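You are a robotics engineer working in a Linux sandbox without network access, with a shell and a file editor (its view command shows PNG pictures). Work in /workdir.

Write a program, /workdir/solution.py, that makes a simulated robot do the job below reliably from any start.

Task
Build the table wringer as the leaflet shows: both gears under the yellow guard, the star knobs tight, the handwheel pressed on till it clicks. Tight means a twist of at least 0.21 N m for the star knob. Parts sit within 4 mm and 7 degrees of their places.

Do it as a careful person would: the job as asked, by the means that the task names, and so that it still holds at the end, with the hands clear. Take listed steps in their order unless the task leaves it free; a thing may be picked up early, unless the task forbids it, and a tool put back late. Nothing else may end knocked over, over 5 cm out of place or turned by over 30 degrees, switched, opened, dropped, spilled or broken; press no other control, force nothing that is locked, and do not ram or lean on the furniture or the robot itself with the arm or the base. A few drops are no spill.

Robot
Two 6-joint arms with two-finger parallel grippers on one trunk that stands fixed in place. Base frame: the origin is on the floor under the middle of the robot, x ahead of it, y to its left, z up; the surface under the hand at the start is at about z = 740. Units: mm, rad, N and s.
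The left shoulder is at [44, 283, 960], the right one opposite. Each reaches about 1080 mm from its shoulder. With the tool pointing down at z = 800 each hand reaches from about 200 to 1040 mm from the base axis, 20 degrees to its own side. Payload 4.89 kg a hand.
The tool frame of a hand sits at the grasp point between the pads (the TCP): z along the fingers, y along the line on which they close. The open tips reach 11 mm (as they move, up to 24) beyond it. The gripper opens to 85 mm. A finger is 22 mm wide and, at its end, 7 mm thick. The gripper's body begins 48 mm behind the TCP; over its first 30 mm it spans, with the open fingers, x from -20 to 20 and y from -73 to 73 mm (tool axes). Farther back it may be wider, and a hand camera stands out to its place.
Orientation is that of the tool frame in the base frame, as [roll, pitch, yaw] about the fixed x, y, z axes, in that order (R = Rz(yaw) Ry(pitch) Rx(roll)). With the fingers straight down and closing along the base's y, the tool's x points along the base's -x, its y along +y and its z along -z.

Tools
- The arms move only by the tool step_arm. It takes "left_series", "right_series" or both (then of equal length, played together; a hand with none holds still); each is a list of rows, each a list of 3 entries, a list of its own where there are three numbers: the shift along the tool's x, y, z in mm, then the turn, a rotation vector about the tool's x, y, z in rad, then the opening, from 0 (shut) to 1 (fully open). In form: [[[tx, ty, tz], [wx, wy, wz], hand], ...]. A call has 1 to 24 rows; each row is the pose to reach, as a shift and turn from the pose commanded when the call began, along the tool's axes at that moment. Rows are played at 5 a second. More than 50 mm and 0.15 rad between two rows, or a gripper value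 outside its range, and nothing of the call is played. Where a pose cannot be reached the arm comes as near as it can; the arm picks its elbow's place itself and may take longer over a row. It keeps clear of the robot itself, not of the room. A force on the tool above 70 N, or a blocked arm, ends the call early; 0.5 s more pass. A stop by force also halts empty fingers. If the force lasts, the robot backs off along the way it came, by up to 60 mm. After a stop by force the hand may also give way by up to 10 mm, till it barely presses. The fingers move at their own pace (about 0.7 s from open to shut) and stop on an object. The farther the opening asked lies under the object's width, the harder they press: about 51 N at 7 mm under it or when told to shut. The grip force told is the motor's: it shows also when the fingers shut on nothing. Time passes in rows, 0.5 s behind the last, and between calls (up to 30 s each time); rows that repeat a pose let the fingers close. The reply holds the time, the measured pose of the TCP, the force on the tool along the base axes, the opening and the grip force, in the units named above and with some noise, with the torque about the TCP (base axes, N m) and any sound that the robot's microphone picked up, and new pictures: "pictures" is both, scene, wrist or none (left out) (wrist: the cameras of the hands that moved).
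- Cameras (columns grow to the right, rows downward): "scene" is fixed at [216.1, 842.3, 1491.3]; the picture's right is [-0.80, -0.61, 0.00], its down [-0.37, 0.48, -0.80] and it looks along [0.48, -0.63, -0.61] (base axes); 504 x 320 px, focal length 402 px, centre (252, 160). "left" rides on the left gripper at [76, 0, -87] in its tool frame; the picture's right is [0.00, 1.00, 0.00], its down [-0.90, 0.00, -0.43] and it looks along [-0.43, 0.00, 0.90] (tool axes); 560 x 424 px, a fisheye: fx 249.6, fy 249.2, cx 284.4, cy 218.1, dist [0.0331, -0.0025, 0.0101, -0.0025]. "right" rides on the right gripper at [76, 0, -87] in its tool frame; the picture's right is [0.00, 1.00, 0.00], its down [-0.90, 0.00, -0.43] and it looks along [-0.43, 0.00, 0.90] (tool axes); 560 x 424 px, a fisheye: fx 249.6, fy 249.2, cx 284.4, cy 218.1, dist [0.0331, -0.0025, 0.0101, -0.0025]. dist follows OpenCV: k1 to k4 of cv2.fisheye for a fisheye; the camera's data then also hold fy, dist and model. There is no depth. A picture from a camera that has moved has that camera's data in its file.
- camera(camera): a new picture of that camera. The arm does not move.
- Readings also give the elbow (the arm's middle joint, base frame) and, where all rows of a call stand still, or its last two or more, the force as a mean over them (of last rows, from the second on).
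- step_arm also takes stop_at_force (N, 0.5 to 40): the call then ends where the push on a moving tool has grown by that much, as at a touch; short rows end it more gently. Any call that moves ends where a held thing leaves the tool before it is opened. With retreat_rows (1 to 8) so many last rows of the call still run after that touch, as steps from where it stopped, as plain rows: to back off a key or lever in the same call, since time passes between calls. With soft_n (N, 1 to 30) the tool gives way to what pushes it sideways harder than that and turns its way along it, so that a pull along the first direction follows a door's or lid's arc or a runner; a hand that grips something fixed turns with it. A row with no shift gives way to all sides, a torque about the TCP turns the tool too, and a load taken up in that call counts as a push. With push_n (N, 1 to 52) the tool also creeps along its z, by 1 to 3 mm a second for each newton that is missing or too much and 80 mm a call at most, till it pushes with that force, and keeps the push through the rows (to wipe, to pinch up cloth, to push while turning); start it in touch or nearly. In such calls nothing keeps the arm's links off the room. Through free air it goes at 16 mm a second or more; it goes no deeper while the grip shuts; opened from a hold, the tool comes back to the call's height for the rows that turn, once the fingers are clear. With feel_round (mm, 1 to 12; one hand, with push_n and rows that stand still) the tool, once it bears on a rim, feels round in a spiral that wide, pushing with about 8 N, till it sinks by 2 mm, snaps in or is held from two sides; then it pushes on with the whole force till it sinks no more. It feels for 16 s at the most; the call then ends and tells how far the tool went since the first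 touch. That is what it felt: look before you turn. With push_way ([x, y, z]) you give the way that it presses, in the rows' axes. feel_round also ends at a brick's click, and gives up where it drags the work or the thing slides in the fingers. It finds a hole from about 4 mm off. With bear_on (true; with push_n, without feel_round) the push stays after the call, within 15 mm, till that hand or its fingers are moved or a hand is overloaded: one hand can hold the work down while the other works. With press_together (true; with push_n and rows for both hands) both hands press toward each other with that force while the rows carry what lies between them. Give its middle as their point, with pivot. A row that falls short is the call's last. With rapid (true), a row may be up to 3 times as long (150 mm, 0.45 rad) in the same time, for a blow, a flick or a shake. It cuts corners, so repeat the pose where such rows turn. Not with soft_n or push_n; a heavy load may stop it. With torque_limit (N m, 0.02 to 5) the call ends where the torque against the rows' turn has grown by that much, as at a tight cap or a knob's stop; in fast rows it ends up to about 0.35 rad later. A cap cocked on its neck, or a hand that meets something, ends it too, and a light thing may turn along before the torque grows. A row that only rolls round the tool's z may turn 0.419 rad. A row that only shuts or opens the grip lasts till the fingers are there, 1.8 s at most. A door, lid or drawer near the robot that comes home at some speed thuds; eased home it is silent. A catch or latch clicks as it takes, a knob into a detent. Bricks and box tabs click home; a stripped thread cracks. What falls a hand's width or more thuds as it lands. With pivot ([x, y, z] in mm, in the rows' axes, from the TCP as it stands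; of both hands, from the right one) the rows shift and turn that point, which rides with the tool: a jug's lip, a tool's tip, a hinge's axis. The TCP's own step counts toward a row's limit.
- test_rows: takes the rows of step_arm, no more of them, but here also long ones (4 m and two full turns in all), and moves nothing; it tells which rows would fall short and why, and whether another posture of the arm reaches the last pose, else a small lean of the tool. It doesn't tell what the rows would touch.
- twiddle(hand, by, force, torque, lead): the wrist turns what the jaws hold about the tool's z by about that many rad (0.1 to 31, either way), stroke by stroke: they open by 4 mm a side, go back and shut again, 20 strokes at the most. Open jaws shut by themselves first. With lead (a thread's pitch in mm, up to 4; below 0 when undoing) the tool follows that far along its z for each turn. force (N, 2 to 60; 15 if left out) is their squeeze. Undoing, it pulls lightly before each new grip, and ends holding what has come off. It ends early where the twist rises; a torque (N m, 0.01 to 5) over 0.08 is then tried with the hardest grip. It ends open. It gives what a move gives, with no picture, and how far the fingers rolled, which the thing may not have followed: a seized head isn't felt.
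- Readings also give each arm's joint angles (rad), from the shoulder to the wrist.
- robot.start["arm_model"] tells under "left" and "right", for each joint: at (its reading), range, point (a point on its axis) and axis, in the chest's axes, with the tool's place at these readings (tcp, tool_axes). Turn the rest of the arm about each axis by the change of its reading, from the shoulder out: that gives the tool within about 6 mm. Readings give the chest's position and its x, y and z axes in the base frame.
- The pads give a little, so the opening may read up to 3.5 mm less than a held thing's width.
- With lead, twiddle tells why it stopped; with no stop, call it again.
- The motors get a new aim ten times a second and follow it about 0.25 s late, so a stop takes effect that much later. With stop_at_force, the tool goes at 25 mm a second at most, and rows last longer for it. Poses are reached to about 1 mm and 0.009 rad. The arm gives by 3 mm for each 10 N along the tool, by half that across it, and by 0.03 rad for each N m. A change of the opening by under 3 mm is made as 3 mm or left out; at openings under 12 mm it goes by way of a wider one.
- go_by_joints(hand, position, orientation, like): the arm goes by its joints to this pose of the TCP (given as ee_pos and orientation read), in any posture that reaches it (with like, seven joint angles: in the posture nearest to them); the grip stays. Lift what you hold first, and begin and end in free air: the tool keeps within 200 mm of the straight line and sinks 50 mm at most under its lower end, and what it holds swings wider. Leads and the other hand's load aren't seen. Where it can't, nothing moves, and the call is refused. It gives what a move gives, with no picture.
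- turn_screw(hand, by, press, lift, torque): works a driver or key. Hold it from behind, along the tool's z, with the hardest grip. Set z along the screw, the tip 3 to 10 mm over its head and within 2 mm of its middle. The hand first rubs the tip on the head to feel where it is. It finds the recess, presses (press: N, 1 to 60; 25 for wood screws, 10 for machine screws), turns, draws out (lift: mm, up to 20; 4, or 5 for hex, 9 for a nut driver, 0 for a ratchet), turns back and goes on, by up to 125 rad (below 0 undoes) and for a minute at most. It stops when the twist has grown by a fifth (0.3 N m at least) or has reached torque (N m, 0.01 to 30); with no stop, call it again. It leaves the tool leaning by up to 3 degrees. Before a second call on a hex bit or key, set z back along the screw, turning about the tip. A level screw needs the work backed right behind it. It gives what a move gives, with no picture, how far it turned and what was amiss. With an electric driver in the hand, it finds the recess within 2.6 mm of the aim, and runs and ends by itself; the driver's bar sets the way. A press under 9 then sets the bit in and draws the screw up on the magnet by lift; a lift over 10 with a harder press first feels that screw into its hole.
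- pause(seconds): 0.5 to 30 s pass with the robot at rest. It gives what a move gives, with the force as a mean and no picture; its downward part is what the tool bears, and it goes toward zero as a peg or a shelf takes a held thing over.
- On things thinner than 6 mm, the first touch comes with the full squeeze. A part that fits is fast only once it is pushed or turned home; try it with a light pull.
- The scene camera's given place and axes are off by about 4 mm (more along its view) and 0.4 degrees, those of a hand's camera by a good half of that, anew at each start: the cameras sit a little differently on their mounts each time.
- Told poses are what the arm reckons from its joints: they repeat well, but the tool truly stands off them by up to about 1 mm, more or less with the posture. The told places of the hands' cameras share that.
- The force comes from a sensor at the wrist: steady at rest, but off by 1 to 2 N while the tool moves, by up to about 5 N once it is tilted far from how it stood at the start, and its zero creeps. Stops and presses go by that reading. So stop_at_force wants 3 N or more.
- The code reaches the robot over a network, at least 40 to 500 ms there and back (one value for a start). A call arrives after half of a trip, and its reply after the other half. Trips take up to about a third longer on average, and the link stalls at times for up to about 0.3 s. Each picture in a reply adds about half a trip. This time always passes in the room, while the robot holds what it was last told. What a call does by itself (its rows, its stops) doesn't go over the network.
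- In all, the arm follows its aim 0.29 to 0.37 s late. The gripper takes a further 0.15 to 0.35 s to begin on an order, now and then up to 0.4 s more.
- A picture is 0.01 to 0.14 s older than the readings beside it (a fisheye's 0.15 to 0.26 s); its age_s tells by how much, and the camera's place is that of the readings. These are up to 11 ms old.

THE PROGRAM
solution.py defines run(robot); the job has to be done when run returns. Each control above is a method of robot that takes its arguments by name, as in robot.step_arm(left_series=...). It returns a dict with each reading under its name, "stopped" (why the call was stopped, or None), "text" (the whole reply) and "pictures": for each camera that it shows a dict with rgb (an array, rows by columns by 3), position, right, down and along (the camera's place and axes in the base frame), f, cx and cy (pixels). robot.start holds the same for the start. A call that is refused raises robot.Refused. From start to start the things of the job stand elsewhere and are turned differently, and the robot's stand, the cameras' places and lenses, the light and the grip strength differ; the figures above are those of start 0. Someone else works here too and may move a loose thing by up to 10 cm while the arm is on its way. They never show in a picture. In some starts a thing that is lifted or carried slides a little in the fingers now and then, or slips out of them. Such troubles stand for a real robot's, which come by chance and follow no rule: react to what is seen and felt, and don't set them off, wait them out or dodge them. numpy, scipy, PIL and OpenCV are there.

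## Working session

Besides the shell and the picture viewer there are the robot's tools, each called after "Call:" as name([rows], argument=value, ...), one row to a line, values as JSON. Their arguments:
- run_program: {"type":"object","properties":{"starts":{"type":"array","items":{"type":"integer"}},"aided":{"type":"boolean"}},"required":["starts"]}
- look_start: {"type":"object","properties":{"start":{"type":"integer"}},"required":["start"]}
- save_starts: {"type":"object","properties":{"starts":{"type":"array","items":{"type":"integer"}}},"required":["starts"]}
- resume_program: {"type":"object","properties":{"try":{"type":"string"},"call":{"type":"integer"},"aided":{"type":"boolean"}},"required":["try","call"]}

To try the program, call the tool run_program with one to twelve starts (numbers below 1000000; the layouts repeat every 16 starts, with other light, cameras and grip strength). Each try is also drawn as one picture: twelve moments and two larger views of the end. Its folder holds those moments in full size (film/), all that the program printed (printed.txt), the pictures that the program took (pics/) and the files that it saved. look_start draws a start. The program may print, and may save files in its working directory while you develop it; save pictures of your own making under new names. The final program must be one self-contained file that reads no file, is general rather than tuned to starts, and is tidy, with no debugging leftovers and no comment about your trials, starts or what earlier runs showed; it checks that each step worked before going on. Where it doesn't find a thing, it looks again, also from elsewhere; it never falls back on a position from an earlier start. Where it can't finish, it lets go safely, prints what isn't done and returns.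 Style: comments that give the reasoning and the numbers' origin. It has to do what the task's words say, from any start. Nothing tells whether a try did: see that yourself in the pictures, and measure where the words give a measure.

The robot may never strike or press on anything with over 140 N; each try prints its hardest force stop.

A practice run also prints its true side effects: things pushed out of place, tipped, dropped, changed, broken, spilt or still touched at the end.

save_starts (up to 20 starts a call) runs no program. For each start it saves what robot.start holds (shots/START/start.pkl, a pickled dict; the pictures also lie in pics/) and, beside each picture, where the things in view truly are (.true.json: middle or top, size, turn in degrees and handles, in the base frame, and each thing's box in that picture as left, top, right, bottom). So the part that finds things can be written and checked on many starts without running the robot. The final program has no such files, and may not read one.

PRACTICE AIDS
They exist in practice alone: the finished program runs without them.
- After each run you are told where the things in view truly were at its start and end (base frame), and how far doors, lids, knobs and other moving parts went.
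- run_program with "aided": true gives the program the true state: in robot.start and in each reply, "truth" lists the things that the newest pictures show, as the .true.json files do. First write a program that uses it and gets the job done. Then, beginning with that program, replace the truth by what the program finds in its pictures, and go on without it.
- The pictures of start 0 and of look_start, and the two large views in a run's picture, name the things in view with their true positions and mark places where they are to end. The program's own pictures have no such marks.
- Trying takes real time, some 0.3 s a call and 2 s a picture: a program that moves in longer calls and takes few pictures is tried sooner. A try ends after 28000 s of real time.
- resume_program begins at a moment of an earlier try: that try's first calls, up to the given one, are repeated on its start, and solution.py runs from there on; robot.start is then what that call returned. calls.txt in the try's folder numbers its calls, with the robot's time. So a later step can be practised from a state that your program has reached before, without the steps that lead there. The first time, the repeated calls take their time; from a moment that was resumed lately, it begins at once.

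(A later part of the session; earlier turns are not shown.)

```bash
cd /workdir/dev; cat src/65_search.py src/70_room.py
```

```text
# ---------------------------------------------------------------- finding parts

CELL = 3.0  # of the map from above; about two pixels
FLAT = np.array([8, 8, 0.01, 1e-4, 1e-4, 0.2])  # how far off a part may be that stands on the table


def footprint(shape, lie, level):
    """A kernel for the map from above: positive on a shape's cut at a level, negative round it."""
    half = int(norm(shape.size) / 2 / CELL) + 6
    inside = np.zeros((2 * half + 1,) * 2, np.uint8)
    for prism in shape.solids:
        corners = carry(lie, prism.corners)
        if corners[:, 2].min() <= level <= corners[:, 2].max():
            cells = 16 * (corners[:, 1::-1] / CELL + half)
            cv2.fillConvexPoly(inside, cv2.convexHull(cells.round().astype(np.int32)), 1, shift=4)
    inside = cv2.dilate(inside, cv2.getStructuringElement(cv2.MORPH_ELLIPSE, (3, 3)))  # for blur
    around = cv2.dilate(inside, cv2.getStructuringElement(cv2.MORPH_ELLIPSE, (9, 9))) - inside
    return (inside / inside.sum() - around / around.sum()).astype(np.float32)


def patches(kind, views, known):
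    """Where the views show patches of a kind's colour and outline: for each, poses to try."""
    lie, level = shift(kind.rest * Z), kind.rest + kind.level
    grid = ground_grid(TABLE + level, CELL)
    votes, weights = np.zeros((2, *grid.shape[:2]), np.float32)
    for view in views:
        pixels = view.pixels(grid)
        weight = (sample(view.clear * ~view.covered(known), pixels)
                  * (300 / norm(grid - view.eye)) ** 3)  # near views are sharper and steeper
        votes += weight * sample(np.float32(view.coloured(kind.colour)), pixels)
        weights += weight
    chart = votes / (weights + 0.05)
    length = kind.shape.size[:2].max()
    yaws = np.arange(0, kind.period - 0.01, np.pi / max(6, int(length / 8)))
    scores = np.array([cv2.filter2D(chart, -1, footprint(kind.shape, turn(yaw * Z) @ lie, level))
                       for yaw in yaws])
    best = scores.max(0)
    least = max(0.15, 0.6 * best.max())
    for _ in range(5):
        row, column = np.unravel_index(best.argmax(), best.shape)
        if best[row, column] < least:
            break
        near = norm(grid - grid[row, column]) < max(20, length / 3)
        best[near] = 0
        poses = [on_table(*grid[near][score[near].argmax(), :2], yaw) @ lie
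                 for yaw, score in zip(yaws, scores)]
        if length > 60:  # a long patch tells the heading but for a half turn, and its ends poorly
            first = scores[:, row, column].argmax()
            ends = poses[first % round(np.pi / yaws[1])::round(np.pi / yaws[1])]
            poses = [pose @ shift(slide * X) for pose in ends for slide in (0, -12, 12)]
        yield poses


def best_fit(kind, guesses, views, known):
    """Fits a kind's edges from several first guesses; gives the best pose and the share found."""
    middle = carry(guesses[0], kind.shape.middle)
    views = sorted((view for view in views if view.shows(middle[None])[0]),
                   key=lambda view: norm(view.eye - middle))[:4]
    screens = [thing for thing in known if norm(thing.middle - middle) < 350]
    marks = [np.float32(view.coloured(kind.mark[1])) for view in views if kind.mark]

    def merit(result):
        pose, found = result
        for mask, view in zip(marks, views):
            found += 0.3 / len(views) * sample(mask, view.pixels(carry(pose, np.array([kind.mark[0]]))))[0]
        return found

    pose, _ = max((fit(kind.shape, guess, views, FLAT, (6, 4, 3, 2), screens) for guess in guesses), key=merit)
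    pose, found = fit(kind.shape, pose, views, FLAT, (3, 2, 1.5), screens)
    if kind is FRAME and views:  # it is sought before the cameras are calibrated, so they disagree
        found = np.mean([fit(kind.shape, pose, [view], [2, 2, 2, 0.01, 0.01, 0.01], (5, 3, 2, 1.5), screens)[1]
                         for view in views])
    return pose, found


def unexplained(colour, view, known):
    """Mask of the pixels of a colour that no known thing accounts for."""
    mask = view.coloured(colour)
    for own in {own for thing in known for own in thing.colours}:
        if np.any(mask & view.coloured(own)):
            mask &= ~(view.coloured(own) & view.covered([thing for thing in known if own in thing.colours]))
    if colour == "steel":  # only its rims show, so the space between them is filled in
        mask &= ~view.covered(known)
        return cv2.morphologyEx(np.float32(mask), cv2.MORPH_CLOSE, np.ones((15, 15), np.uint8)) * view.clear
    return mask * view.clear


def lumps(kind, views, known, near=None):
    """Clouds of points, at any height, where the views agree on an unexplained part's colour."""
    grid = np.array([ground_grid(TABLE + height, 5.0) for height in range(4, 190, 7)])
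    votes, voters = np.zeros((2, *grid.shape[:3]), np.float32)
    for view in views:
        mask = np.dstack([unexplained(kind.colour, view, known), view.clear])
        for level, pixels in enumerate(view.pixels(grid)):
            votes[level], voters[level] = np.moveaxis(sample(mask, pixels), 2, 0) + [votes[level], voters[level]]
    score = ndimage.uniform_filter(votes / (voters + 1), (1, 3, 3))
    score *= 1 - (grid[..., 2] - TABLE) / 1000  # of the points on one sight line, the lowest is likeliest
    if near is not None:
        score *= norm(grid - near) < 25 + norm(kind.shape.size) * 0.75
    while score.max() > 0.25:
        peak = np.unravel_index(score.argmax(), score.shape)
        labels = ndimage.label(ndimage.maximum_filter(score, (1, 5, 5)) > 0.8 * score[peak])[0]
        lump = grid[(labels == labels[peak]) & (score > 0.8 * score[peak])]
        yield lump
        score[(labels == labels[peak]) | (norm(grid[..., :2] - grid[peak][:2]) < 40)] = 0


def attitudes(kind, lump):
    """Poses in which a fallen part may lie within a cloud of points."""
    middle = lump.mean(0)
    if kind.long:
        line = np.linalg.svd(lump - middle, full_matrices=False)[2][0]
        poses = [shift(slide * line) @ tilt(end * line * [1, 1, 0], end * line)
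                 @ turn(np.arctan2(end * line[1], end * line[0]) * Z) @ lie
                 for lie in kind.lies for end in BOTH for slide in (0, -14, 14)]
    else:
        poses = [turn(yaw * DEG * Z) @ lie for lie in kind.lies for yaw in range(0, 360, 30)]
    for pose in poses:
        slide = pose[:3, 3] * [1, 1, 0]
        pose[:3, 3] = middle + slide - pose[:3, :3] @ kind.shape.middle
        yield shift(max(0, TABLE - kind.shape.underside(pose)) * Z) @ pose


def free_fit(kind, guesses, views, known):
    """Fits a part that may lie anyhow; gives the best pose and the share of edges found."""
    middle = carry(guesses[0], kind.shape.middle)
    screens = [thing for thing in known if norm(thing.middle - middle) < 350]
    doubt = [6, 6, 5, 0.06, 0.06, 0.3]
    rough = sorted((fit(kind.shape, guess, views, doubt, (8, 5, 3, 2), screens) for guess in guesses),
                   key=lambda result: -result[1])
    pose, found = max((fit(kind.shape, pose, views, doubt, (5, 4, 3, 2, 1.5), screens) for pose, _ in rough[:8]),
                      key=lambda result: result[1])
    # If it nearly rests on the table in one of its lies, it does so exactly.
    up = max((lie[2, :3] for lie in kind.lies), key=lambda up: up @ pose[2, :3])
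    level = about(carry(pose, kind.shape.middle), tilt(pose[:3, :3] @ up, Z)) @ pose
    flat = fit(kind.shape, shift((TABLE - kind.shape.underside(level)) * Z) @ level, views, FLAT, (3, 2, 1.5), screens)
    return flat if flat[1] > found - 0.06 else (pose, found)

# ---------------------------------------------------------------- paths and grips

TIGHT = 5.0  # least gap at a grip: the models and the arm are each good to 1 or 2 mm
LIFT = 40.0  # takes a part out of its stand and over its low neighbours

# Taking a part somewhere: `tool` is the tool's pose in the part's frame, `goal` the part's new pose.
Move = collections.namedtuple("Move", "cost part arm grip tool goal")


def way_through(*offsets):
    """The shifts, some 20 mm apart, along straight lines from a place through offsets from it."""
    corners = [np.eye(4)] + [shift(offset) for offset in offsets]
    return np.vstack([corners[:1]] + [between(a, b) for a, b in zip(corners, corners[1:])])


UP = way_through(LIFT * Z)


class Room:
    """The two arms and what stands on the table; plans moves that touch nothing."""

    def __init__(self, robot):
        self.robot = robot
        self.arms = self.left, self.right = Arm(robot, "left"), Arm(robot, "right")
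        self.things = []
        self.tried = collections.Counter()  # a price on the grips of a step's earlier tries
        self.area = None  # least and greatest x and y at which things were found on the table

    def other(self, arm):
        return self.right if arm is self.left else self.left

    def gaps(self, arm, joints, opening, ignore=(), loaded=False, alone=False):
        """For rows of joint angles, the least gap between the arm and the rest."""
        balls = arm.balls(joints, opening, loaded)
        gaps = balls[..., 2] - balls[..., 3] - TABLE + 2
        for thing in self.things:
            if thing is not arm.load and thing not in ignore:
                gaps = np.minimum(gaps, thing.gaps(balls))
        gaps += 3 * (balls[..., 3] < 6.5)  # the pads' place is known best, and they have to come near
        if not alone:
            other = self.other(arm)
            theirs = other.balls(other.joints(other.pose)[None], other.opening)[0]
            for ball in theirs[theirs[:, 3] > 7]:
                gaps = np.minimum(gaps, norm(balls[..., :3] - ball[:3]) - balls[..., 3] - ball[3] - 15)
        return gaps.min(1)

    def route(self, arm, goal):
        """Tool poses along a free way to the goal, or None.

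        The joints move evenly, so the wrist never winds up.  Where something is in the way,
        the hand first backs off along its fingers or straight up, or the arm lifts from the
        shoulder, which raises the hand without turning it.
        """
        tools = np.array([arm.pose, goal])
        ends, opening = arm.joints(tools), max(arm.opening, arm.asked)
        if np.isnan(ends).any():
            return None
        end_gaps = self.gaps(arm, ends, opening, loaded=True)
        lever = np.array([900, 900, 650, 350, 300, 120])  # mm of travel for a radian of each joint

        def through(corners):
            return np.vstack([np.linspace(a, b, int(norm((b - a) * lever) / 15) + 2)
                              for a, b in zip(corners, corners[1:])])

        def free(corners, share):
            joints = through(corners)
            away = norm(arm.skeleton(joints)[0][:, None, :3, 3] - tools[:, :3, 3])
            # Near its ends the way may be as narrow as they are.
            need = np.minimum(ROOMY, (end_gaps - 2 + 0.25 * np.maximum(0, away - 70)).min(1))
            return np.all(self.gaps(arm, joints, opening, loaded=True) >= np.minimum(need, share * need))

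        @functools.cache
        def outlet(end, share, back, up, lift):
            backed = arm.joints(shift(up * Z) @ tools[end] @ shift(-back * Z))
            corners = [ends[end], backed, backed - lift / 900 * np.array([0, 1, 0, 1, 0, 0])]
            return corners if not np.isnan(backed).any() and free(corners, share) else None

        detours = [(back, up, lift) for back, up in ((0, 0), (60, 0), (0, 70), (120, 0), (0, 140))
                   for lift in (0, 45, 90, 150, 230, 340)]
        for share in 1, 0.4:  # a narrower way is better than none
            for first, last in sorted(itertools.product(detours, repeat=2), key=np.sum):
                out, home = outlet(0, share, *first), outlet(1, share, *last)
                if out and home and free([out[-1], home[-1]], share):
                    poses = arm.skeleton(through(out + home[::-1]))[0]
                    return thinned(np.vstack([poses[:-1], [goal]]), 35 if arm.load else 45)
        return None

    def travel(self, arm, goal):
        way = self.route(arm, goal)
        if way is None:
            raise Trouble(f"no free way for the {arm.side} arm")
        if not arm.play(way):
            raise Trouble(f"the {arm.side} arm was stopped on its way: {arm.stopped}")

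    def both(self, ways, opening, **options):
        for arm in self.arms:
            arm.asked = opening
        return play_together(self.arms, ways, **options)

    def park(self, arm):
        """High up at its own side an arm is out of the other's way."""
        goal = shift(520, -arm.sense * 500, TABLE + 300) @ DOWN
        if norm(arm.pose[:3, 3] - goal[:3, 3]) > 30:
            self.travel(arm, goal)

    def crowding(self, arm, tool, grip, way, ignore):
        """Cost of gripping or letting go at a pose: loaded along a way from it, empty behind it."""
        loaded, empty = arm.joints(way @ tool), arm.joints(np.linspace(tool, arm.behind(tool), 5))
        if not np.all(np.vstack([loaded, empty])[:, 2] > 0.2):  # a nearly straight elbow, or NaN
            return np.inf
        return nearness(np.r_[self.gaps(arm, loaded, grip.width, ignore, alone=True),
                              self.gaps(arm, empty, grip.opening, ignore, alone=True)])

    def access(self, arm, part, grip, poses, prices, way, limit=np.inf):
        """Of several poses of a part, the one that suits a grip best: its cost and the pose.

        `way` holds the motions, in the room, that the part makes from there: one row for
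        all poses, or one for each.
        """
        tools = poses @ grip.pose
        ways = np.broadcast_to(way.reshape(len(way), -1, 4, 4), (len(way), len(poses), 4, 4))
        costs = effort(arm, ways @ tools) + prices
        best = np.inf, None
        for i in np.argsort(costs)[:30]:  # gaps take long to work out, so the likeliest first
            if costs[i] >= min(best[0], limit):
                break
            cost = costs[i] + self.crowding(arm, tools[i], grip, ways[:, i], [part])
            if cost < best[0]:
                best = cost, poses[i]
        return best

    def lift(self, part):
        """How far a part is raised before it is carried off: till nothing stands close beside it."""
        for height in LIFT * np.arange(1, 6):
            balls = part.balls + [0, 0, height, 0]
            if all(thing is part or thing.gaps(balls).min() > 0 for thing in self.things):
                break
        return height

    def choose(self, parts, goals, prices, way, fitting=True):
        """The best Move that takes one of the parts to one of the goals in one grip, or None."""
        best, ups = None, [way_through(self.lift(part) * Z) for part in parts]
        holds = [grip for grip in parts[0].kind.holds if grip.fits or not fitting]
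        for grip, arm, (part, up) in itertools.product(holds, self.arms, zip(parts, ups)):
            cost = grip.cost + self.tried[arm, grip]
            limit = (best.cost if best else np.inf) - cost
            if limit <= 0 or (grip.skew and part.pose[2, 2] < 0.99):
                continue
            held = part.pose @ turn(grip.skew * Z)
            taking, start = self.access(arm, part, grip, held @ part.kind.copies, 0, up, limit)
            if taking < limit:
                leaving, goal = self.access(arm, part, grip, goals, prices, way, limit - taking)
                if taking + leaving < limit:
                    best = Move(cost + taking + leaving, part, arm, grip,
                                inv(part.pose) @ start @ grip.pose, goal @ inv(start) @ held)
        return best

    def free_spots(self, part, lie, keep_out=()):
        """Poses on the table where a part has room round it, and a price for how little."""
        # The table is known to be there, and clear, only among the things found on it.
        (near, right), (far, left) = self.area
        spots = np.array([on_table(x, y, yaw) for x in np.arange(near + 15, far, 30)
                          for y in np.arange(right + 15, left, 30) for yaw in np.arange(24) * 15 * DEG])
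        foot = carry_balls(lie, part.shape.balls)
        balls = carry_balls(spots, foot[foot[:, 2] < 20] + [0, 0, 0, 5])
        gaps = ROOMY * np.all((balls[..., :2] > self.area[0]) & (balls[..., :2] < self.area[1]), (1, 2))
        for thing in [*self.things, *keep_out]:
            if thing is not part:
                gaps[gaps > 0] = np.minimum(gaps[gaps > 0], thing.gaps(balls[gaps > 0]).min(1))
        prices = 2 * (1 - gaps / ROOMY) + norm(spots[:, :3, 3] - part.pose[:3, 3]) / 500
        return spots[gaps > 0] @ lie, prices[gaps > 0]

    def stopover(self, part, lie, goals, prices, way, fitting=True):
        """A Move to a lie on the table from which some arm can take the part to a goal, or None."""
        spots, spot_prices = self.free_spots(part, lie)
        onward = np.full(len(spots), np.inf)
        for grip, arm in itertools.product(part.kind.holds, self.arms):
            if ((grip.fits or not fitting) and grip.cost < onward.min(initial=np.inf) + 2
                    and lie[2, :3] @ grip.pose[:3, 2] < -0.45):  # the hand comes from above
                leaving, _ = self.access(arm, part, grip, goals, prices, way)
                onward = np.minimum(onward, grip.cost + leaving + effort(arm, spots[None] @ grip.pose))
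        for _ in range(8):  # so far only the reach was weighed, not the room for the next grip
            move = self.choose([part], spots, onward + spot_prices, UP, fitting=False)
            if not move:
                break
            now, part.pose = part.pose, move.goal
            suits, part.pose = self.choose([part], goals, prices, way, fitting), now
            if suits:
                return move
            onward[norm(spots[:, :3, 3] - move.goal[:3, 3]) < 35] = np.inf
        return None

    def move_aside(self, part, keep_out):
        """A Move that takes a part to any spot clear of some things, or None."""
        for lie in part.kind.stands:
            if lie[2, 2] > part.pose[2, 2] - 0.5:  # no farther from upright than it is
                move = self.choose([part], *self.free_spots(part, lie, keep_out), UP, fitting=False)
                if move:
                    return move
        return None


def effort(arm, tools):
    """How hard it is for an arm to pass through tool poses (first index); upright is easiest."""
    strain = arm.strain(tools)
    return (strain.mean(0) + strain.max(0)) / 2 + (1 + tools[0, ..., 2, 2]) / 2


def nearness(gaps):
    """The cost of coming so near to things."""
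    return np.inf if gaps.min() < TIGHT else 4 * max(0, 1 - gaps.min() / 15) ** 2


def thinned(poses, step):
    """As few of the poses as keep the rows within step_arm's limits (50 mm, 0.15 rad)."""
    kept, last = [], poses[0]
    for pose, following in zip(poses, poses[1:]):
        way = twist(inv(last) @ following)
        if norm(way[:3]) > step or norm(way[3:]) > 0.135:
            kept += list(between(last, pose, step, 0.135))
            last = pose
    return np.array(kept + list(between(last, poses[-1], step, 0.135)))
```

```bash
cd /workdir/dev; cat src/75_bench.py src/80_handling.py
```

```text
# ---------------------------------------------------------------- knowing what stands where

# Share of a part's edges that the pictures show.  On the right part it is 0.5 to 0.95,
# on clutter up to 0.45, on the bare table under 0.15.
SURE, LIKELY, PRESENT, ABSENT = 0.55, 0.45, 0.3, 0.18
# Places (x, y to the arm's own side) from which the cameras see the whole table: first and second try.
LOOKOUTS = ([(830, 480), (790, 170)], [(640, 560), (660, 300), (850, 320), (680, 40)])
# Large parts of a telling colour first: what they take up is left out when the others are sought.
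SEARCH_ORDER = (BLUE, CREAM, BOARD, WHEEL, BAR, GUARD, SPRING, BRONZE, BLACK, KNOB, PAN)


class Bench(Room):
    """Looks for the parts and keeps their poses up to date."""

    def __init__(self, robot):
        super().__init__(robot)
        self.frame = self.rest = None  # the wringer's frame and the rollers' rest

    def loose(self, kind=None):
        return [thing for thing in self.things if isinstance(thing, Part) and thing.seat is None
                and thing is not self.frame and kind in (None, thing.kind)]

    def besides(self, part):
        return [thing for thing in self.things if thing is not part]

    def place_frame(self, pose):
        self.frame.pose = pose
        for thing in self.things:
            if isinstance(thing, Part) and thing.seat is not None:
                thing.pose = pose @ thing.seat

    def views_from(self, arm, poses):
        """Pictures from those of the tool poses that the empty hand can get to."""
        self.park(self.other(arm))
        arm.asked = FULL_OPENING  # open fingers leave the middle of the picture free
        views = []
        for pose in poses:
            if arm.strain(pose) < np.inf and self.route(arm, pose) is not None:
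                self.travel(arm, pose)
                views.append(arm.look())
        return views

    def overview(self, places):
        return [view for arm in self.arms for view in self.views_from(
            arm, [shift(x, -arm.sense * y, TABLE + 290) @ DOWN for x, y in places])]

    def look_closer(self, point, count=2, line=0 * X):
        """Pictures of a point from nearby and from different sides; if may be, along a line."""
        sight = unit([-0.26, 0, 0.97])  # in the tool frame: near the picture's middle, clear of the fingers
        options = []
        for arm, far, lean, side in itertools.product(
                self.arms, (200, 250, 300, 360), (-15, 0, 20, 40), (-90, -60, -30, 0, 30, 60, 90)):
            pose = (shift(point) @ turn(side * DEG * Z) @ turn(-lean * DEG * Y) @ DOWN
                    @ shift(-CAMERA_AT - far * sight))
            eye, cost = carry(pose, CAMERA_AT), arm.strain(pose) + far / 100 + abs(side) / 200
            # Parts not yet found may stand anywhere; but for the frame none is over 100 mm high.
            if (cost < np.inf and pose[2, 3] > TABLE + 135
                    and self.gaps(arm, arm.joints(pose)[None], FULL_OPENING, alone=True)[0] > ROOMY):
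                hidden = any(thing.shape.hides(carry(inv(thing.pose), point[None]),
                                               carry(inv(thing.pose), eye))[0] for thing in self.things)
                options.append((cost + 3 * hidden - 5 * abs(unit(eye - point) @ line), arm, pose, eye))
        views = []
        for _, arm, pose, eye in sorted(options, key=lambda option: option[0]):
            if len(views) < count and all(unit(eye - point) @ unit(view.eye - point) < np.cos(32 * DEG)
                                          for view in views):
                views += self.views_from(arm, [pose])
        return views

    def find(self, kind, views):
        """The pose of one more part of a kind.  Further pictures that it takes are added to `views`."""
        inspected, lookouts = [], [LOOKOUTS[1]]
        for _ in range(8):
            fits = [best_fit(kind, guesses, views, self.things)
                    for guesses in patches(kind, views, self.things)]
            doubtful = []
            for pose, found in sorted(fits, key=lambda result: -result[1]):
                middle = carry(pose, kind.shape.middle)
                seen_close = any(norm(middle - point) < 40 for point in inspected)
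                if found >= (LIKELY if seen_close and not doubtful else SURE):
                    return self.facing(pose) if kind is GUARD else pose
                if found >= PRESENT and not seen_close:
                    doubtful.append(middle)
            if doubtful:
                inspected.append(doubtful[0])
                views += self.look_closer(doubtful[0])
            elif lookouts:
                views += self.overview(lookouts.pop())
            else:
                break
        raise Trouble(f"no {kind.name} was found")

    def facing(self, pose):
        """The guard's pose or that turned half round: the grey table shows through its open side."""
        foot, vote = pose[:3, 3], 0
        for view in self.look_closer(foot + 15 * Z, line=pose[:3, 0]):
            saturation = sample(view.tones, view.pixels(foot[None]))[0, 1]  # 0.9 on a wall, 0.3 inside
            vote += unit(view.eye - foot) @ pose[:3, 0] * (0.65 - saturation)
        return pose if vote >= 0 else pose @ turn(np.pi * Z)

    def calibrate(self, arm):
        """Finds how the camera sits on the hand, from pictures of the frame with the hand turned."""
        side, (x, y, _) = -arm.sense, self.frame.middle
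        place = shift(min(x - 50, 810), y + side * 140, TABLE + 225)
        views = self.views_from(arm, [
            place @ turn(-lean * DEG * Y) @ turn(-side * tilt * DEG * X) @ DOWN @ turn(side * roll * DEG * Z)
            for lean, tilt, roll in [(15, 0, -150), (15, 0, -70), (15, 0, 0), (15, 0, 80), (35, 0, 0), (10, 30, 60)]])
        pose, found = fit(FRAME.shape, self.frame.pose, views, FLAT, (8, 6, 4, 3))
        if len(views) >= 3:
            pose, found = fit(FRAME.shape, pose, views, FLAT, (6, 4, 3, 2, 2, 1.5, 1.5), mount=True)
        if found < PRESENT:
            arm.mount = np.eye(4)
            raise Trouble("the frame is not where it was seen")
        self.frame.pose = pose
        return views

    def survey(self):
        """Finds the frame, all parts and, under them, their stands."""
        self.things = []
        views = self.overview(LOOKOUTS[0])
        self.frame = Part(FRAME, self.find(FRAME, views))
        self.things.append(self.frame)
        for arm in self.right, self.left:
            views += self.calibrate(arm)
        for kind in SEARCH_ORDER:
            for _ in range(kind.count):
                self.things.append(Part(kind, self.find(kind, views)))
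            if kind is CREAM:
                self.rest = stand(ROLLER_REST, self.things[-2:])
                self.things.append(self.rest)
            elif kind in (BOARD, WHEEL):
                self.things.append(stand(BOARD_REST if kind is BOARD else WHEEL_REST, self.loose(kind)))
        places = np.vstack([thing.balls[:, :2] for thing in self.things])
        self.area = places.min(0), np.minimum(places.max(0), [1060, np.inf])  # the leaflet stands behind

    def seek(self, part, views):
        """The pose of a part that fell or was moved: it may lie anyhow and on anything."""
        kind, inspected, best = part.kind, [], (None, 0)

        def places():
            for hint in part.hints:
                if best_fit(kind, [hint], views, self.things)[1] >= SURE:
                    yield carry(hint, kind.shape.middle)
            for lump in itertools.islice(lumps(kind, views, self.things), 2):
                yield lump.mean(0)
            yield from (carry(hint, kind.shape.middle) for hint in part.hints[:1])
            views.extend(self.overview(LOOKOUTS[1]))
            for lump in itertools.islice(lumps(kind, views, self.things), 4):
                yield lump.mean(0)

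        for place in places():
            if all(norm(place - point) > 40 for point in inspected):
                inspected.append(place)
                close = self.look_closer(place, 3)
                guesses = [pose for lump in itertools.islice(lumps(kind, close, self.things, place), 2)
                           for pose in attitudes(kind, lump)]
                guesses += [hint for hint in part.hints if norm(carry(hint, kind.shape.middle) - place) < 80]
                if guesses:
                    best = max(best, free_fit(kind, guesses, close, self.things), key=lambda result: result[1])
                views += close
                if best[1] >= SURE:
                    break
        if best[1] < LIKELY:
            raise Trouble(f"the {kind.name} was not found again")
        return best[0]

    def recheck(self):
        """Looks over the table again, and seeks whatever may no longer be where it was."""
        views = self.overview(LOOKOUTS[0])
        for part in [self.frame] + self.loose():
            if not part.hints:
                pose, found = best_fit(part.kind, [part.pose], views, self.besides(part))
                part.pose, part.hints = (pose, []) if found >= LIKELY else (part.pose, [part.pose])
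        lost = [part for part in [self.frame] + self.loose() if part.hints]
        self.things = [thing for thing in self.things if thing not in lost]
        try:
            while lost:
                part = lost[0]
                part.pose = self.find(FRAME, views) if part is self.frame else self.seek(part, views)
                part.hints = []
                self.things.append(lost.pop(0))
                self.place_frame(self.frame.pose)
        finally:
            self.things += lost

    def sight_frame(self, views):
        """Measures the frame anew.  Seen from where the hand works, the arm's own errors drop out."""
        last = on_table(*self.frame.pose[:2, 3], yaw_of(self.frame.pose))

        def measure(offset):
            return fit(FRAME.shape, last @ shift(offset), views, [2, 2, 0.3, 0.001, 0.001, 0.01],
                       (6, 5, 3, 2, 1.5), self.besides(self.frame))

        pose, found = measure(0 * X)
        if found < SURE:  # it may have been pushed farther than the fit looks
            pose, found = max([(pose, found)] + [measure(far * way) for far in (-16, -7, 7, 16) for way in (X, Y)],
                              key=lambda result: result[1])
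        if found < PRESENT:
            raise Trouble("the frame is not where it was")
        self.place_frame(pose)

    def sight_load(self, arm, view):
        """Measures how the part sits between the pads; it may have slid down them, or swung.

        One camera cannot tell distance well, so other ways of moving are all but ruled out.
        """
        part, closing = arm.load, arm.pose[:3, 1]
        pads, level = shift(carry(arm.pose, 12 * Z)), unit(np.cross(closing, Z + 1e-3))
        pads[:3, :3] = np.c_[level, closing, np.cross(level, closing)]
        swing = min(0.25, 12 / part.shape.size.max())  # moves its ends about as far as the fit looks
        still = fit(part.shape, part.pose, [view], [1, 0.3, 1, 0.003, 0.02, 0.005], (5, 3, 2, 1.5), axes=pads)
        slid = max((fit(part.shape, pads @ shift(z * Z) @ turn(i * swing * Y) @ inv(pads) @ part.pose, [view],
                        [1, 0.3, 3, 0.003, swing / 2, 0.005], (8, 5, 3, 2, 1.5), axes=pads)
                    for z in (-7, 0, 4) for i in range(-2, 3)), key=lambda result: result[1])
        part.pose, found = slid if slid[1] > still[1] + 0.12 else still
        arm.in_hand = inv(arm.pose) @ part.pose
        if found < ABSENT:
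            raise Trouble(f"the {part.kind.name} does not sit in the hand as it should")


def stand(shape, parts):
    """The stand on which parts were laid out: midway under them, and turned like them."""
    x, y, _ = np.mean([part.pose[:3, 3] for part in parts], 0)
    return Thing(shape, on_table(x, y, yaw_of(parts[0].pose)))


# ---------------------------------------------------------------- taking and leaving parts

class Hands(Bench):
    """Takes parts up and puts them down."""

    def take(self, move):
        """Grips a part, after a last look at it, and lifts it."""
        arm, part, grip = move.arm, move.part, move.grip
        self.tried[arm, grip] += 0.5
        part.hints = [part.pose]  # till it is safely put down again
        self.park(self.other(arm))
        arm.asked = min(FULL_OPENING, grip.opening)
        self.travel(arm, arm.behind(part.pose @ move.tool))
        pose, found = fit(part.shape, part.pose, [arm.look()], [3, 3, 0.3, 0.001, 0.001, 0.05],
                          (8, 6, 4, 3, 2, 1.5), self.besides(part))
        if found < PRESENT or norm(pose[:3, 3] - part.pose[:3, 3]) > 8:
            raise Trouble(f"the {part.kind.name} is not where it was")
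        part.pose = part.taken_from = pose
        tool = pose @ move.tool
        arm.line(tool @ shift(-25 * Z))
        arm.line(tool, stop_at_force=10)
        if norm(arm.pose[:3, 3] - tool[:3, 3]) > 4:
            arm.line(arm.behind(tool))
            raise Trouble(f"the fingers met something at the {part.kind.name}")
        arm.grip(grip.width - 8)  # that far under the width they press with their whole force
        if not arm.holds() or abs(arm.opening - grip.width) > 5:
            arm.grip(grip.opening)
            arm.line(arm.behind(tool))
            raise Trouble(f"the fingers missed the {part.kind.name}")
        # The pads centre and align the part; only the tool's error along them stays.
        error = twist(inv(tool) @ arm.pose) * [1, 0, 1, 0, 1, 0]
        arm.load, arm.in_hand = part, inv(tool @ untwist(error)) @ pose @ turn(grip.skew * Z)
        if not arm.line(shift(self.lift(part) * Z) @ arm.pose):
            raise Trouble(f"the {part.kind.name} did not come up with the hand")

    def let_go(self, arm):
        arm.load = None
        arm.grip(arm.opening + PLAY + 1)
        arm.line(arm.behind(arm.pose))

    def set_down(self, arm, goal):
        """Puts what an arm holds on the table or on a stand."""
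        part = arm.load
        self.travel(arm, shift(LIFT * Z) @ goal @ inv(arm.in_hand))
        self.sight_load(arm, arm.look())
        self.lower(arm, goal)
        if abs(part.pose[2, 3] - goal[2, 3]) > 6:
            arm.line(shift(LIFT * Z) @ arm.pose)
            raise Trouble(f"the {part.kind.name} met something as it was put down")
        self.let_go(arm)
        part.pose, part.hints = shift(*(part.pose - goal)[:2, 3], 0) @ goal, []

    def shuffle(self, move):
        self.take(move)
        self.set_down(move.arm, move.goal)

    def lower(self, arm, goal):
        tool = goal @ inv(arm.in_hand)
        arm.line(shift(12 * Z) @ tool)
        arm.line(shift(-4 * Z) @ tool, 5, stop_at_force=5)

    def preparations(self, parts, goals, prices, way):
        """Moves (or None) after which some grip may take a part to a goal; the most direct first."""
        stands = parts[0].kind.stands
        if stands:
            yield min(filter(None, (self.stopover(part, stands[0], goals, prices, way) for part in parts)),
                      key=lambda move: move.cost, default=None)
        for part in parts:
            if stands and part.pose[2, :3] @ stands[0][2, :3] < 0.95:  # a grip turns it by a quarter at most
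                spots, spot_prices = self.free_spots(part, stands[0])
                for lie in stands[1:]:
                    yield self.stopover(part, lie, spots[::7], spot_prices[::7], UP, fitting=False)
        for part in parts:
            for thing in sorted(self.loose(), key=lambda thing: thing.gaps(part.balls).min()):
                if thing.gaps(part.balls).min() < 40 and not thing.kind.rest:  # the part itself comes first
                    yield self.move_aside(thing, [other.widened(60) for other in self.besides(thing)
                                                  if other.gaps(thing.balls).min() < 40])

    def fetch(self, kind, goals, prices, way):
        """Takes a loose part in a grip that suits one of the goals, by way of the table if need be."""
        parts = self.loose(kind)
        for _ in range(5):
            move = self.choose(parts, goals, prices, way)
            if move:
                self.take(move)
                return move
            move = next(filter(None, self.preparations(parts, goals, prices, way)), None)
            if not move:
                break
            self.shuffle(move)
        raise Trouble(f"no grip brings a {kind.name} to its place")

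    def free_hands(self):
        """Puts back whatever is still held, and gets both arms out of the way."""
        for arm in sorted(self.arms, key=lambda arm: arm.load is None):
            part = arm.load
            if part and arm.holds():
                self.travel(arm, shift(LIFT * Z) @ part.taken_from @ inv(arm.in_hand))
                self.lower(arm, part.taken_from)
            elif part:  # it fell from about here
                part.hints.insert(0, shift((TABLE - part.shape.underside(part.pose)) * Z) @ part.pose)
            if part:
                self.let_go(arm)
                part.pose = part.taken_from
            self.park(arm)
```

```bash
cd /workdir/dev; sed -n 1,300p src/85_build.py
```

```text
# ---------------------------------------------------------------- the job

# A part that is lowered into the frame: its seat there, from how high over that it comes, from
# how far in front it comes to that height, and how far it may slide down its slot by itself.
Step = collections.namedtuple("Step", "kind seat rise door drops", defaults=(0, (0,)))
STEPS = ([Step(BRONZE, shift(s * POST_X, 0, SILL), 148, drops=(0, 3, 20, 35, 50, 66)) for s in BOTH]
         + [Step(PAN, shift(0, 0, BASE_TOP), 90, 120),  # in over the legs, between the posts
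            Step(CREAM, shift(0, 0, 65), 135), Step(BLUE, shift(0, 0, 101), 100)]
         + [Step(BLACK, shift(s * POST_X, 0, 109), 75, drops=(0, 3, 5)) for s in BOTH]
         + [Step(SPRING, shift(s * POST_X, 0, 129), 55) for s in BOTH]
         + [Step(GUARD, shift(-141, 0, 38), 105),
            Step(BAR, shift(0, 0, POST_TOP), 40, 70)])  # from in front, since it hides the studs
KNOB_STEPS = [Step(KNOB, shift(s * POST_X, -s * STUD_Y, 162), 30) for s in BOTH]
PAN_PLAY = 13.0  # from an end of the seated pan to the post
WHEEL_SEAT = shift(149.5, 0, 65)  # against its catch; the click takes it 1.5 mm farther
WHEEL_SEATS = np.array([WHEEL_SEAT @ turn(angle * DEG * X) for angle in range(0, 360, 10)])

STROKE = 120 * DEG  # of the hand round a stud
PITCH, THREAD = 1.0, 5.5  # the knob goes down 1 mm a turn, and so far in all
TWIST = 0.36  # N m; 0.21 is asked for, and the wrist's reading is good to about 0.05
OVER_KNOBS, OVER_PINS = 205.0, 110.0  # heights at which the far and the near board are carried


def pinches(end, far):
    """Poses, in a board's frame, of a hand whose shut fingertips press on one end; and prices.

    A hand that grips a board has no room beside the rollers.  Leaning outward, these pass the
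    posts.  They reach farther leaning back toward the robot, and farther still swung round
    toward it, but then only the near corner of the tips touches.
    """
    poses, prices = [], []
    turns = [(0, 0), (7, 0), (12, 0), (17, 0)] + [(0, 10), (7, 10), (0, 20), (7, 20)] * far
    for out, (back, swing) in itertools.product(np.array([62, 56, 50, 42, 35]) * DEG, np.array(turns) * DEG):
        along = np.array([-end * np.sin(out), 0, -np.cos(out)])
        pose = shift(-along * tip_reach(0) - 7 * np.array([-end * np.cos(out), 0, np.sin(out)]))
        pose[:3, :3] = np.c_[-Y, np.cross(along, -Y), along]
        lean = about(-11 * Y * (swing > 0), turn(-end * swing * Z) @ turn(back * X))
        poses.append(shift(end * 96.5, 8 if far else -8, 4.5) @ lean @ pose)
        prices.append(abs(out - 50 * DEG) + 2 * back + swing + 0.5 * (swing > 0))
    return np.array(poses), np.array(prices)


def poke(point, end):
    """Poses of a hand whose shut fingertips press along the frame's x on a point at one end."""
    tip = shift(-10, 0, -tip_reach(0))  # leaning, it is their upper edge that touches
    return np.array([shift(point) @ turn((1 - end) * np.pi / 2 * Z) @ turn(roll * DEG * X)
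                     @ turn((180 + 58) * DEG * Y) @ tip for roll in (0, -20, 20, -40, 40)])


def square(frame):
    """A frame's pose, or that turned half round: with +x to the robot's right and +y away from it."""
    return frame if frame[1, 0] < 0 else frame @ turn(np.pi * Z)


class Builder(Hands):
    """The steps of the leaflet."""

    # ---- the frame

    def awkwardness(self, frames):
        """For poses of the frame, how hard the steps at the edge of the arms' reach would be."""
        bare, total = Thing(FRAME.shape, np.eye(4)), 0
        needs = [(step.kind, step.seat @ step.kind.copies, step.rise)
                 for step in STEPS + KNOB_STEPS if step.kind in (PAN, BLUE, GUARD, BAR, KNOB)]
        for kind, seats, rise in needs + [(WHEEL, WHEEL_SEATS, 0)]:
            lying, least = np.vstack([part.pose @ kind.copies for part in self.loose(kind)]), 9
            for grip, arm in itertools.product(kind.holds, self.arms):
                tools = seats @ grip.pose
                tools = tools[bare.gaps(carry_balls(tools, hand_balls(round(grip.opening)))).min(1) > 1]
                if grip.fits and len(tools):
                    taking = min(3, effort(arm, lying[None] @ grip.pose).min())  # 3 for a stopover
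                    leaving = effort(arm, frames[None, :, None] @ shift(rise * Z) @ tools).min(1)
                    least = np.minimum(least, grip.cost + taking + leaving)
            total = total + least
        seat = inv(self.frame.pose) @ square(self.frame.pose) @ shift(0, LEG_Y, LEG_TOP)
        way = seat @ way_through((OVER_KNOBS - LEG_TOP) * Z)
        built = [bare] + [Thing(step.kind.shape, step.seat) for step in STEPS + KNOB_STEPS]
        for arm in self.arms:  # the far board, with 10 mm to spare
            holds, prices = pinches(arm.sense, True)
            prices += [nearness(np.array([thing.gaps(carry_balls(way @ hold, hand_balls(0))) for thing in built]))
                       for hold in holds]
            tools = frames[None, :, None] @ way[-1] @ shift(10 * Y) @ holds
            total += (effort(arm, tools) + prices).min(1, initial=9)
        return total

    def station(self, stuck):
        """Where the frame is best built up, and the loose parts, none of the stuck, in the way of that."""
        now = self.frame.pose
        straight = yaw_of(now) - yaw_of(square(now)) - np.pi / 2
        poses = np.array([now] + [on_table(x, y, yaw) for x in np.arange(760, 960, 10)
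                                  for y in np.arange(-150, 200, 25) for yaw in (straight, yaw_of(now))])
        costs = self.awkwardness(poses) + norm(poses[:, :3, 3] - now[:3, 3]) / 300
        costs[1:] += 1  # for the trouble of moving it at all
        others, best = self.besides(self.frame), (np.inf, now, [])
        gaps_now = np.array([self.frame.gaps(thing.balls).min() for thing in others])
        movable = np.array([thing in self.loose() and not thing.kind.rest and thing not in stuck for thing in others])
        at_rollers = carry_balls(np.array([roller.pose @ CREAM.holds[0].pose for roller in self.loose(CREAM) + self.loose(BLUE)]),
                                 hand_balls(round(CREAM.holds[0].opening)))  # room for the hand that takes them
        for i in np.argsort(costs):
            if costs[i] >= best[0]:
                break
            swept = [Thing(FRAME.shape, pose) for pose in between(now, poses[i], 30)]
            gaps = np.array([min(frame.gaps(thing.balls).min() for frame in swept) for thing in others])
            met = gaps < np.minimum(gaps_now - 1, np.where(movable, 15, 5))
            cost = costs[i] + met.sum() + min(3, nearness(swept[-1].gaps(at_rollers)))
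            if np.all(movable[met]) and cost < best[0]:
                best = cost, poses[i] if i else now, list(itertools.compress(others, met))
        return best[1:]

    def post_grip(self, arm, frames):
        """The tool's best pose, in the frame, for holding the post on an arm's side while it moves."""
        upright, options = inv(self.frame.pose) @ square(self.frame.pose), []
        # By the near cheek of the post's slot; leaning so far, the palm stays in front of it.
        for grip in grips(X, (arm.sense * POST_X, -15, 110), POST_WIDTH, 0, (40, 50, 60)):
            tool = upright @ grip.pose
            tools = np.vstack([frames @ tool, frames[[0, -1]] @ tool @ shift(-60 * Z)])
            if effort(arm, tools) < np.inf:
                gaps = self.gaps(arm, arm.joints(tools), POST_WIDTH + 20, [self.frame], alone=True)
                options.append((grip.cost + effort(arm, tools) + nearness(gaps), tool))
        cost, tool = min(options, key=lambda option: option[0], default=(np.inf, None))
        if cost == np.inf:
            raise Trouble("the hands cannot get at the frame's posts")
        return tool

    def make_way(self):
        """Chooses a place for the frame and moves the parts that lie in its way there."""
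        stuck = []
        goal, in_the_way = self.station(stuck)
        while in_the_way:
            part = max(in_the_way, key=lambda part: norm(part.shape.size))  # room is scarce
            swept = [Thing(FRAME.shape, pose) for pose in between(self.frame.pose, goal, 30)]
            move = self.move_aside(part, swept)
            if move:
                self.shuffle(move)
                in_the_way.remove(part)
            else:
                stuck.append(part)
                goal, in_the_way = self.station(stuck)
        return goal

    def drag_frame(self, goal):
        """Slides the bare frame by its two posts."""
        frames = np.vstack([[self.frame.pose], between(self.frame.pose, goal, 30)])
        holds, wide = [self.post_grip(arm, frames) for arm in self.arms], POST_WIDTH + 20
        for arm in self.arms:
            if norm(arm.pose[:3, 3] - self.frame.middle) > 250:
                self.park(arm)
        for arm, hold in zip(self.arms, holds):
            arm.asked = wide
            self.travel(arm, self.frame.pose @ hold @ shift(-60 * Z))
        self.sight_frame([arm.look() for arm in self.arms])
        start = on_table(*self.frame.pose[:2, 3], yaw_of(self.frame.pose))
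        try:
            if not self.both([between(arm.pose, start @ hold, count=4) for arm, hold in zip(self.arms, holds)],
                             wide, stop_at_force=12):
                raise Trouble("the fingers met something at the frame's posts")
            self.both([[arm.pose] for arm in self.arms], 0)
            if not all(arm.holds() for arm in self.arms):
                raise Trouble("the fingers missed the frame's posts")
            lead = shift(4 * unit(goal[:3, 3] - start[:3, 3]))  # arms and pads give that much
            self.both([between(start, lead @ goal, 10, 0.03) @ hold for hold in holds], 0)
            reached = np.mean([arm.pose @ inv(hold) for arm, hold in zip(self.arms, holds)], 0)
            self.place_frame(on_table(*reached[:2, 3], yaw_of(reached)))
        finally:
            self.both([[arm.pose] for arm in self.arms], wide)
            self.both([between(arm.pose, arm.pose @ shift(-60 * Z), count=3) for arm in self.arms], wide)
        self.sight_frame([arm.look() for arm in self.arms])

    def bring_frame(self):
        """Brings the frame to where all its seats are within reach."""
        goal = self.make_way()
        for leeway in 6, 6, 15:
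            if norm(self.frame.pose[:2, 3] - goal[:2, 3]) < leeway:
                return
            self.drag_frame(goal)
        raise Trouble("the frame does not slide along")

    # ---- parts that go in from above

    def bring_over(self, arm, place, offset):
        """Carries a part to an offset from its place in the frame, and measures both there."""
        self.travel(arm, shift(offset) @ self.frame.pose @ place @ inv(arm.in_hand))
        view = arm.look()
        self.sight_load(arm, view)
        self.sight_frame([view])

    def slide_in(self, arm, place, offset, slack):
        """Moves a part from an offset straight to its place; says whether it got within the slack."""
        goal, way = self.frame.pose @ place, -offset / norm(offset)
        tool = goal @ inv(arm.in_hand)

        def to_go():
            return (goal[:3, 3] - arm.load.pose[:3, 3]) @ way

        arm.line(shift(offset) @ tool)
        arm.line(shift(offset + 6 * way) @ tool)  # after a short move the tool stands truest
        arm.line(shift(1.5 * way) @ tool, 10, stop_at_force=10)
        for _ in range(4):  # it bears on a rim or rubs: feel for the way in, then go on straight
            before = to_go()
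            if before < slack:
                break
            arm.push(way, 10, 2, feel_round=4)
            if to_go() > before - 1.5:
                break
            if to_go() > slack:
                arm.line(shift((to_go() + 1.5) * way) @ arm.pose, 10, stop_at_force=10)
        if to_go() < slack and norm(np.cross(goal[:3, 3] - arm.load.pose[:3, 3], way)) < 5:
            return True
        arm.line(shift(-way * (norm(offset) - to_go())) @ arm.pose, 10)
        return False

    def gauge_pan(self, arm, place):
        """The pan's ends mirror too much to be seen well, so a touch on a post tells where they are."""
        over, along = self.frame.pose @ place, self.frame.pose[:3, 0]
        tool = over @ inv(arm.in_hand)
        arm.line(tool)
        arm.line(shift(5 * along) @ tool)
        if arm.line(shift(21 * along) @ tool, 0.8, stop_at_force=3):
            arm.line(tool)
            raise Trouble("the drip pan did not meet the post")
        error = PAN_PLAY - (arm.pose - tool)[:3, 3] @ along
        arm.in_hand = inv(tool) @ shift(error * along) @ over

    def enter(self, arm, place, offset, door=0 * Z, slack=2.5):
        """Brings a held part to its place in the frame, measuring anew whenever it does not go in."""
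        arm.load.hints.append(self.frame.pose @ place)
        for _ in range(3):
            self.bring_over(arm, place, offset + door)
            if arm.load.kind is PAN:
                self.gauge_pan(arm, shift(offset) @ place)
            if self.slide_in(arm, place, offset, slack):
                return
            arm.line(shift(door) @ arm.pose)
        raise Trouble(f"the {arm.load.kind.name} does not go in")

    def sits(self, part, views):
        """Whether pictures show a part where it should be, rather than jammed higher up or gone."""
        fits = [fit(part.shape, shift(up * Z) @ part.pose, views, [1.5, 1.5, 2, 0.02, 0.02, 0.02],
                    (5, 3, 2, 1.5), self.besides(part)) for up in (0, 7, 14)]
        pose, found = fits[0]
        return (found > max(ABSENT, fits[1][1] - 0.1, fits[2][1] - 0.1)
                and norm(carry(pose, part.shape.middle) - part.middle) < 4)

    def check_seat(self, part, seat, views):
        """Sees that a part which was let go sits on its seat, and counts it as built in."""
        part.pose = self.frame.pose @ seat
        if not self.sits(part, views):
            views = self.look_closer(part.middle + part.shape.size * Z / 2)
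            self.sight_frame(views)
            part.pose = self.frame.pose @ seat
            if not self.sits(part, views):
                part.hints = [part.pose]
                raise Trouble(f"the {part.kind.name} does not sit on its seat")
        part.seat, part.hints = seat, []

    def fell_into_place(self, kind, seats):
        """Whether a part that slipped has landed on one of some seats; if so it counts as built in."""
        for part, seat in itertools.product(self.loose(kind), seats):
            off = twist(inv(self.frame.pose @ seat) @ part.pose)
            if norm(off[:3]) < 3 and norm(off[3:] * (1 - kind.spins)) < 5 * DEG:
                part.seat = seat
                return True
        return False

    def insert(self, step):
        if self.fell_into_place(step.kind, step.seat @ step.kind.copies):
            return
        drops = np.repeat(step.drops, len(step.kind.copies))
        goals = np.array([shift(drop * Z) @ self.frame.pose @ step.seat @ copy
                          for drop in step.drops for copy in step.kind.copies])
        door = -step.door * square(self.frame.pose)[:3, 1]
        ways = np.repeat(way_through(step.rise * Z, step.rise * Z + door)[:, None], len(goals), 1)
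        ways[..., 2, 3] = np.maximum(0, ways[..., 2, 3] - drops)
        move = self.fetch(step.kind, goals, drops / 40, ways)
        place = inv(self.frame.pose) @ move.goal
        drop = place[2, 3] - step.seat[2, 3]
        self.enter(move.arm, place, (step.rise - drop) * Z, door)
        self.let_go(move.arm)
        self.check_seat(move.part, shift(-drop * Z) @ place, [move.arm.look()])

    # ---- the star knobs

    def fit_knob(self, step):
        """Sets a knob on its stud and screws it down; a further try goes on with the screwing."""
        seat = self.frame.pose @ step.seat
        knob = next((thing for thing in self.things if getattr(thing, "kind", None) is KNOB
                     and thing.seat is not None and norm(thing.pose[:3, 3] - seat[:3, 3]) < 10), None)
        strokes = [about(seat[:3, 3], turn(-angle * Z)) for angle in np.linspace(0, STROKE, 5)]
        way = np.vstack([way_through(step.rise * Z), strokes])
        if knob:
            move = self.choose([knob], seat @ KNOB.copies, 0, way)
            if not move:
                raise Trouble("no hand gets at the star knob")
            arm, tool = move.arm, shift(3 * Z) @ move.goal @ move.tool
            arm.asked = move.grip.opening
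            self.travel(arm, arm.behind(tool))
            arm.line(tool, stop_at_force=10)
        else:
```

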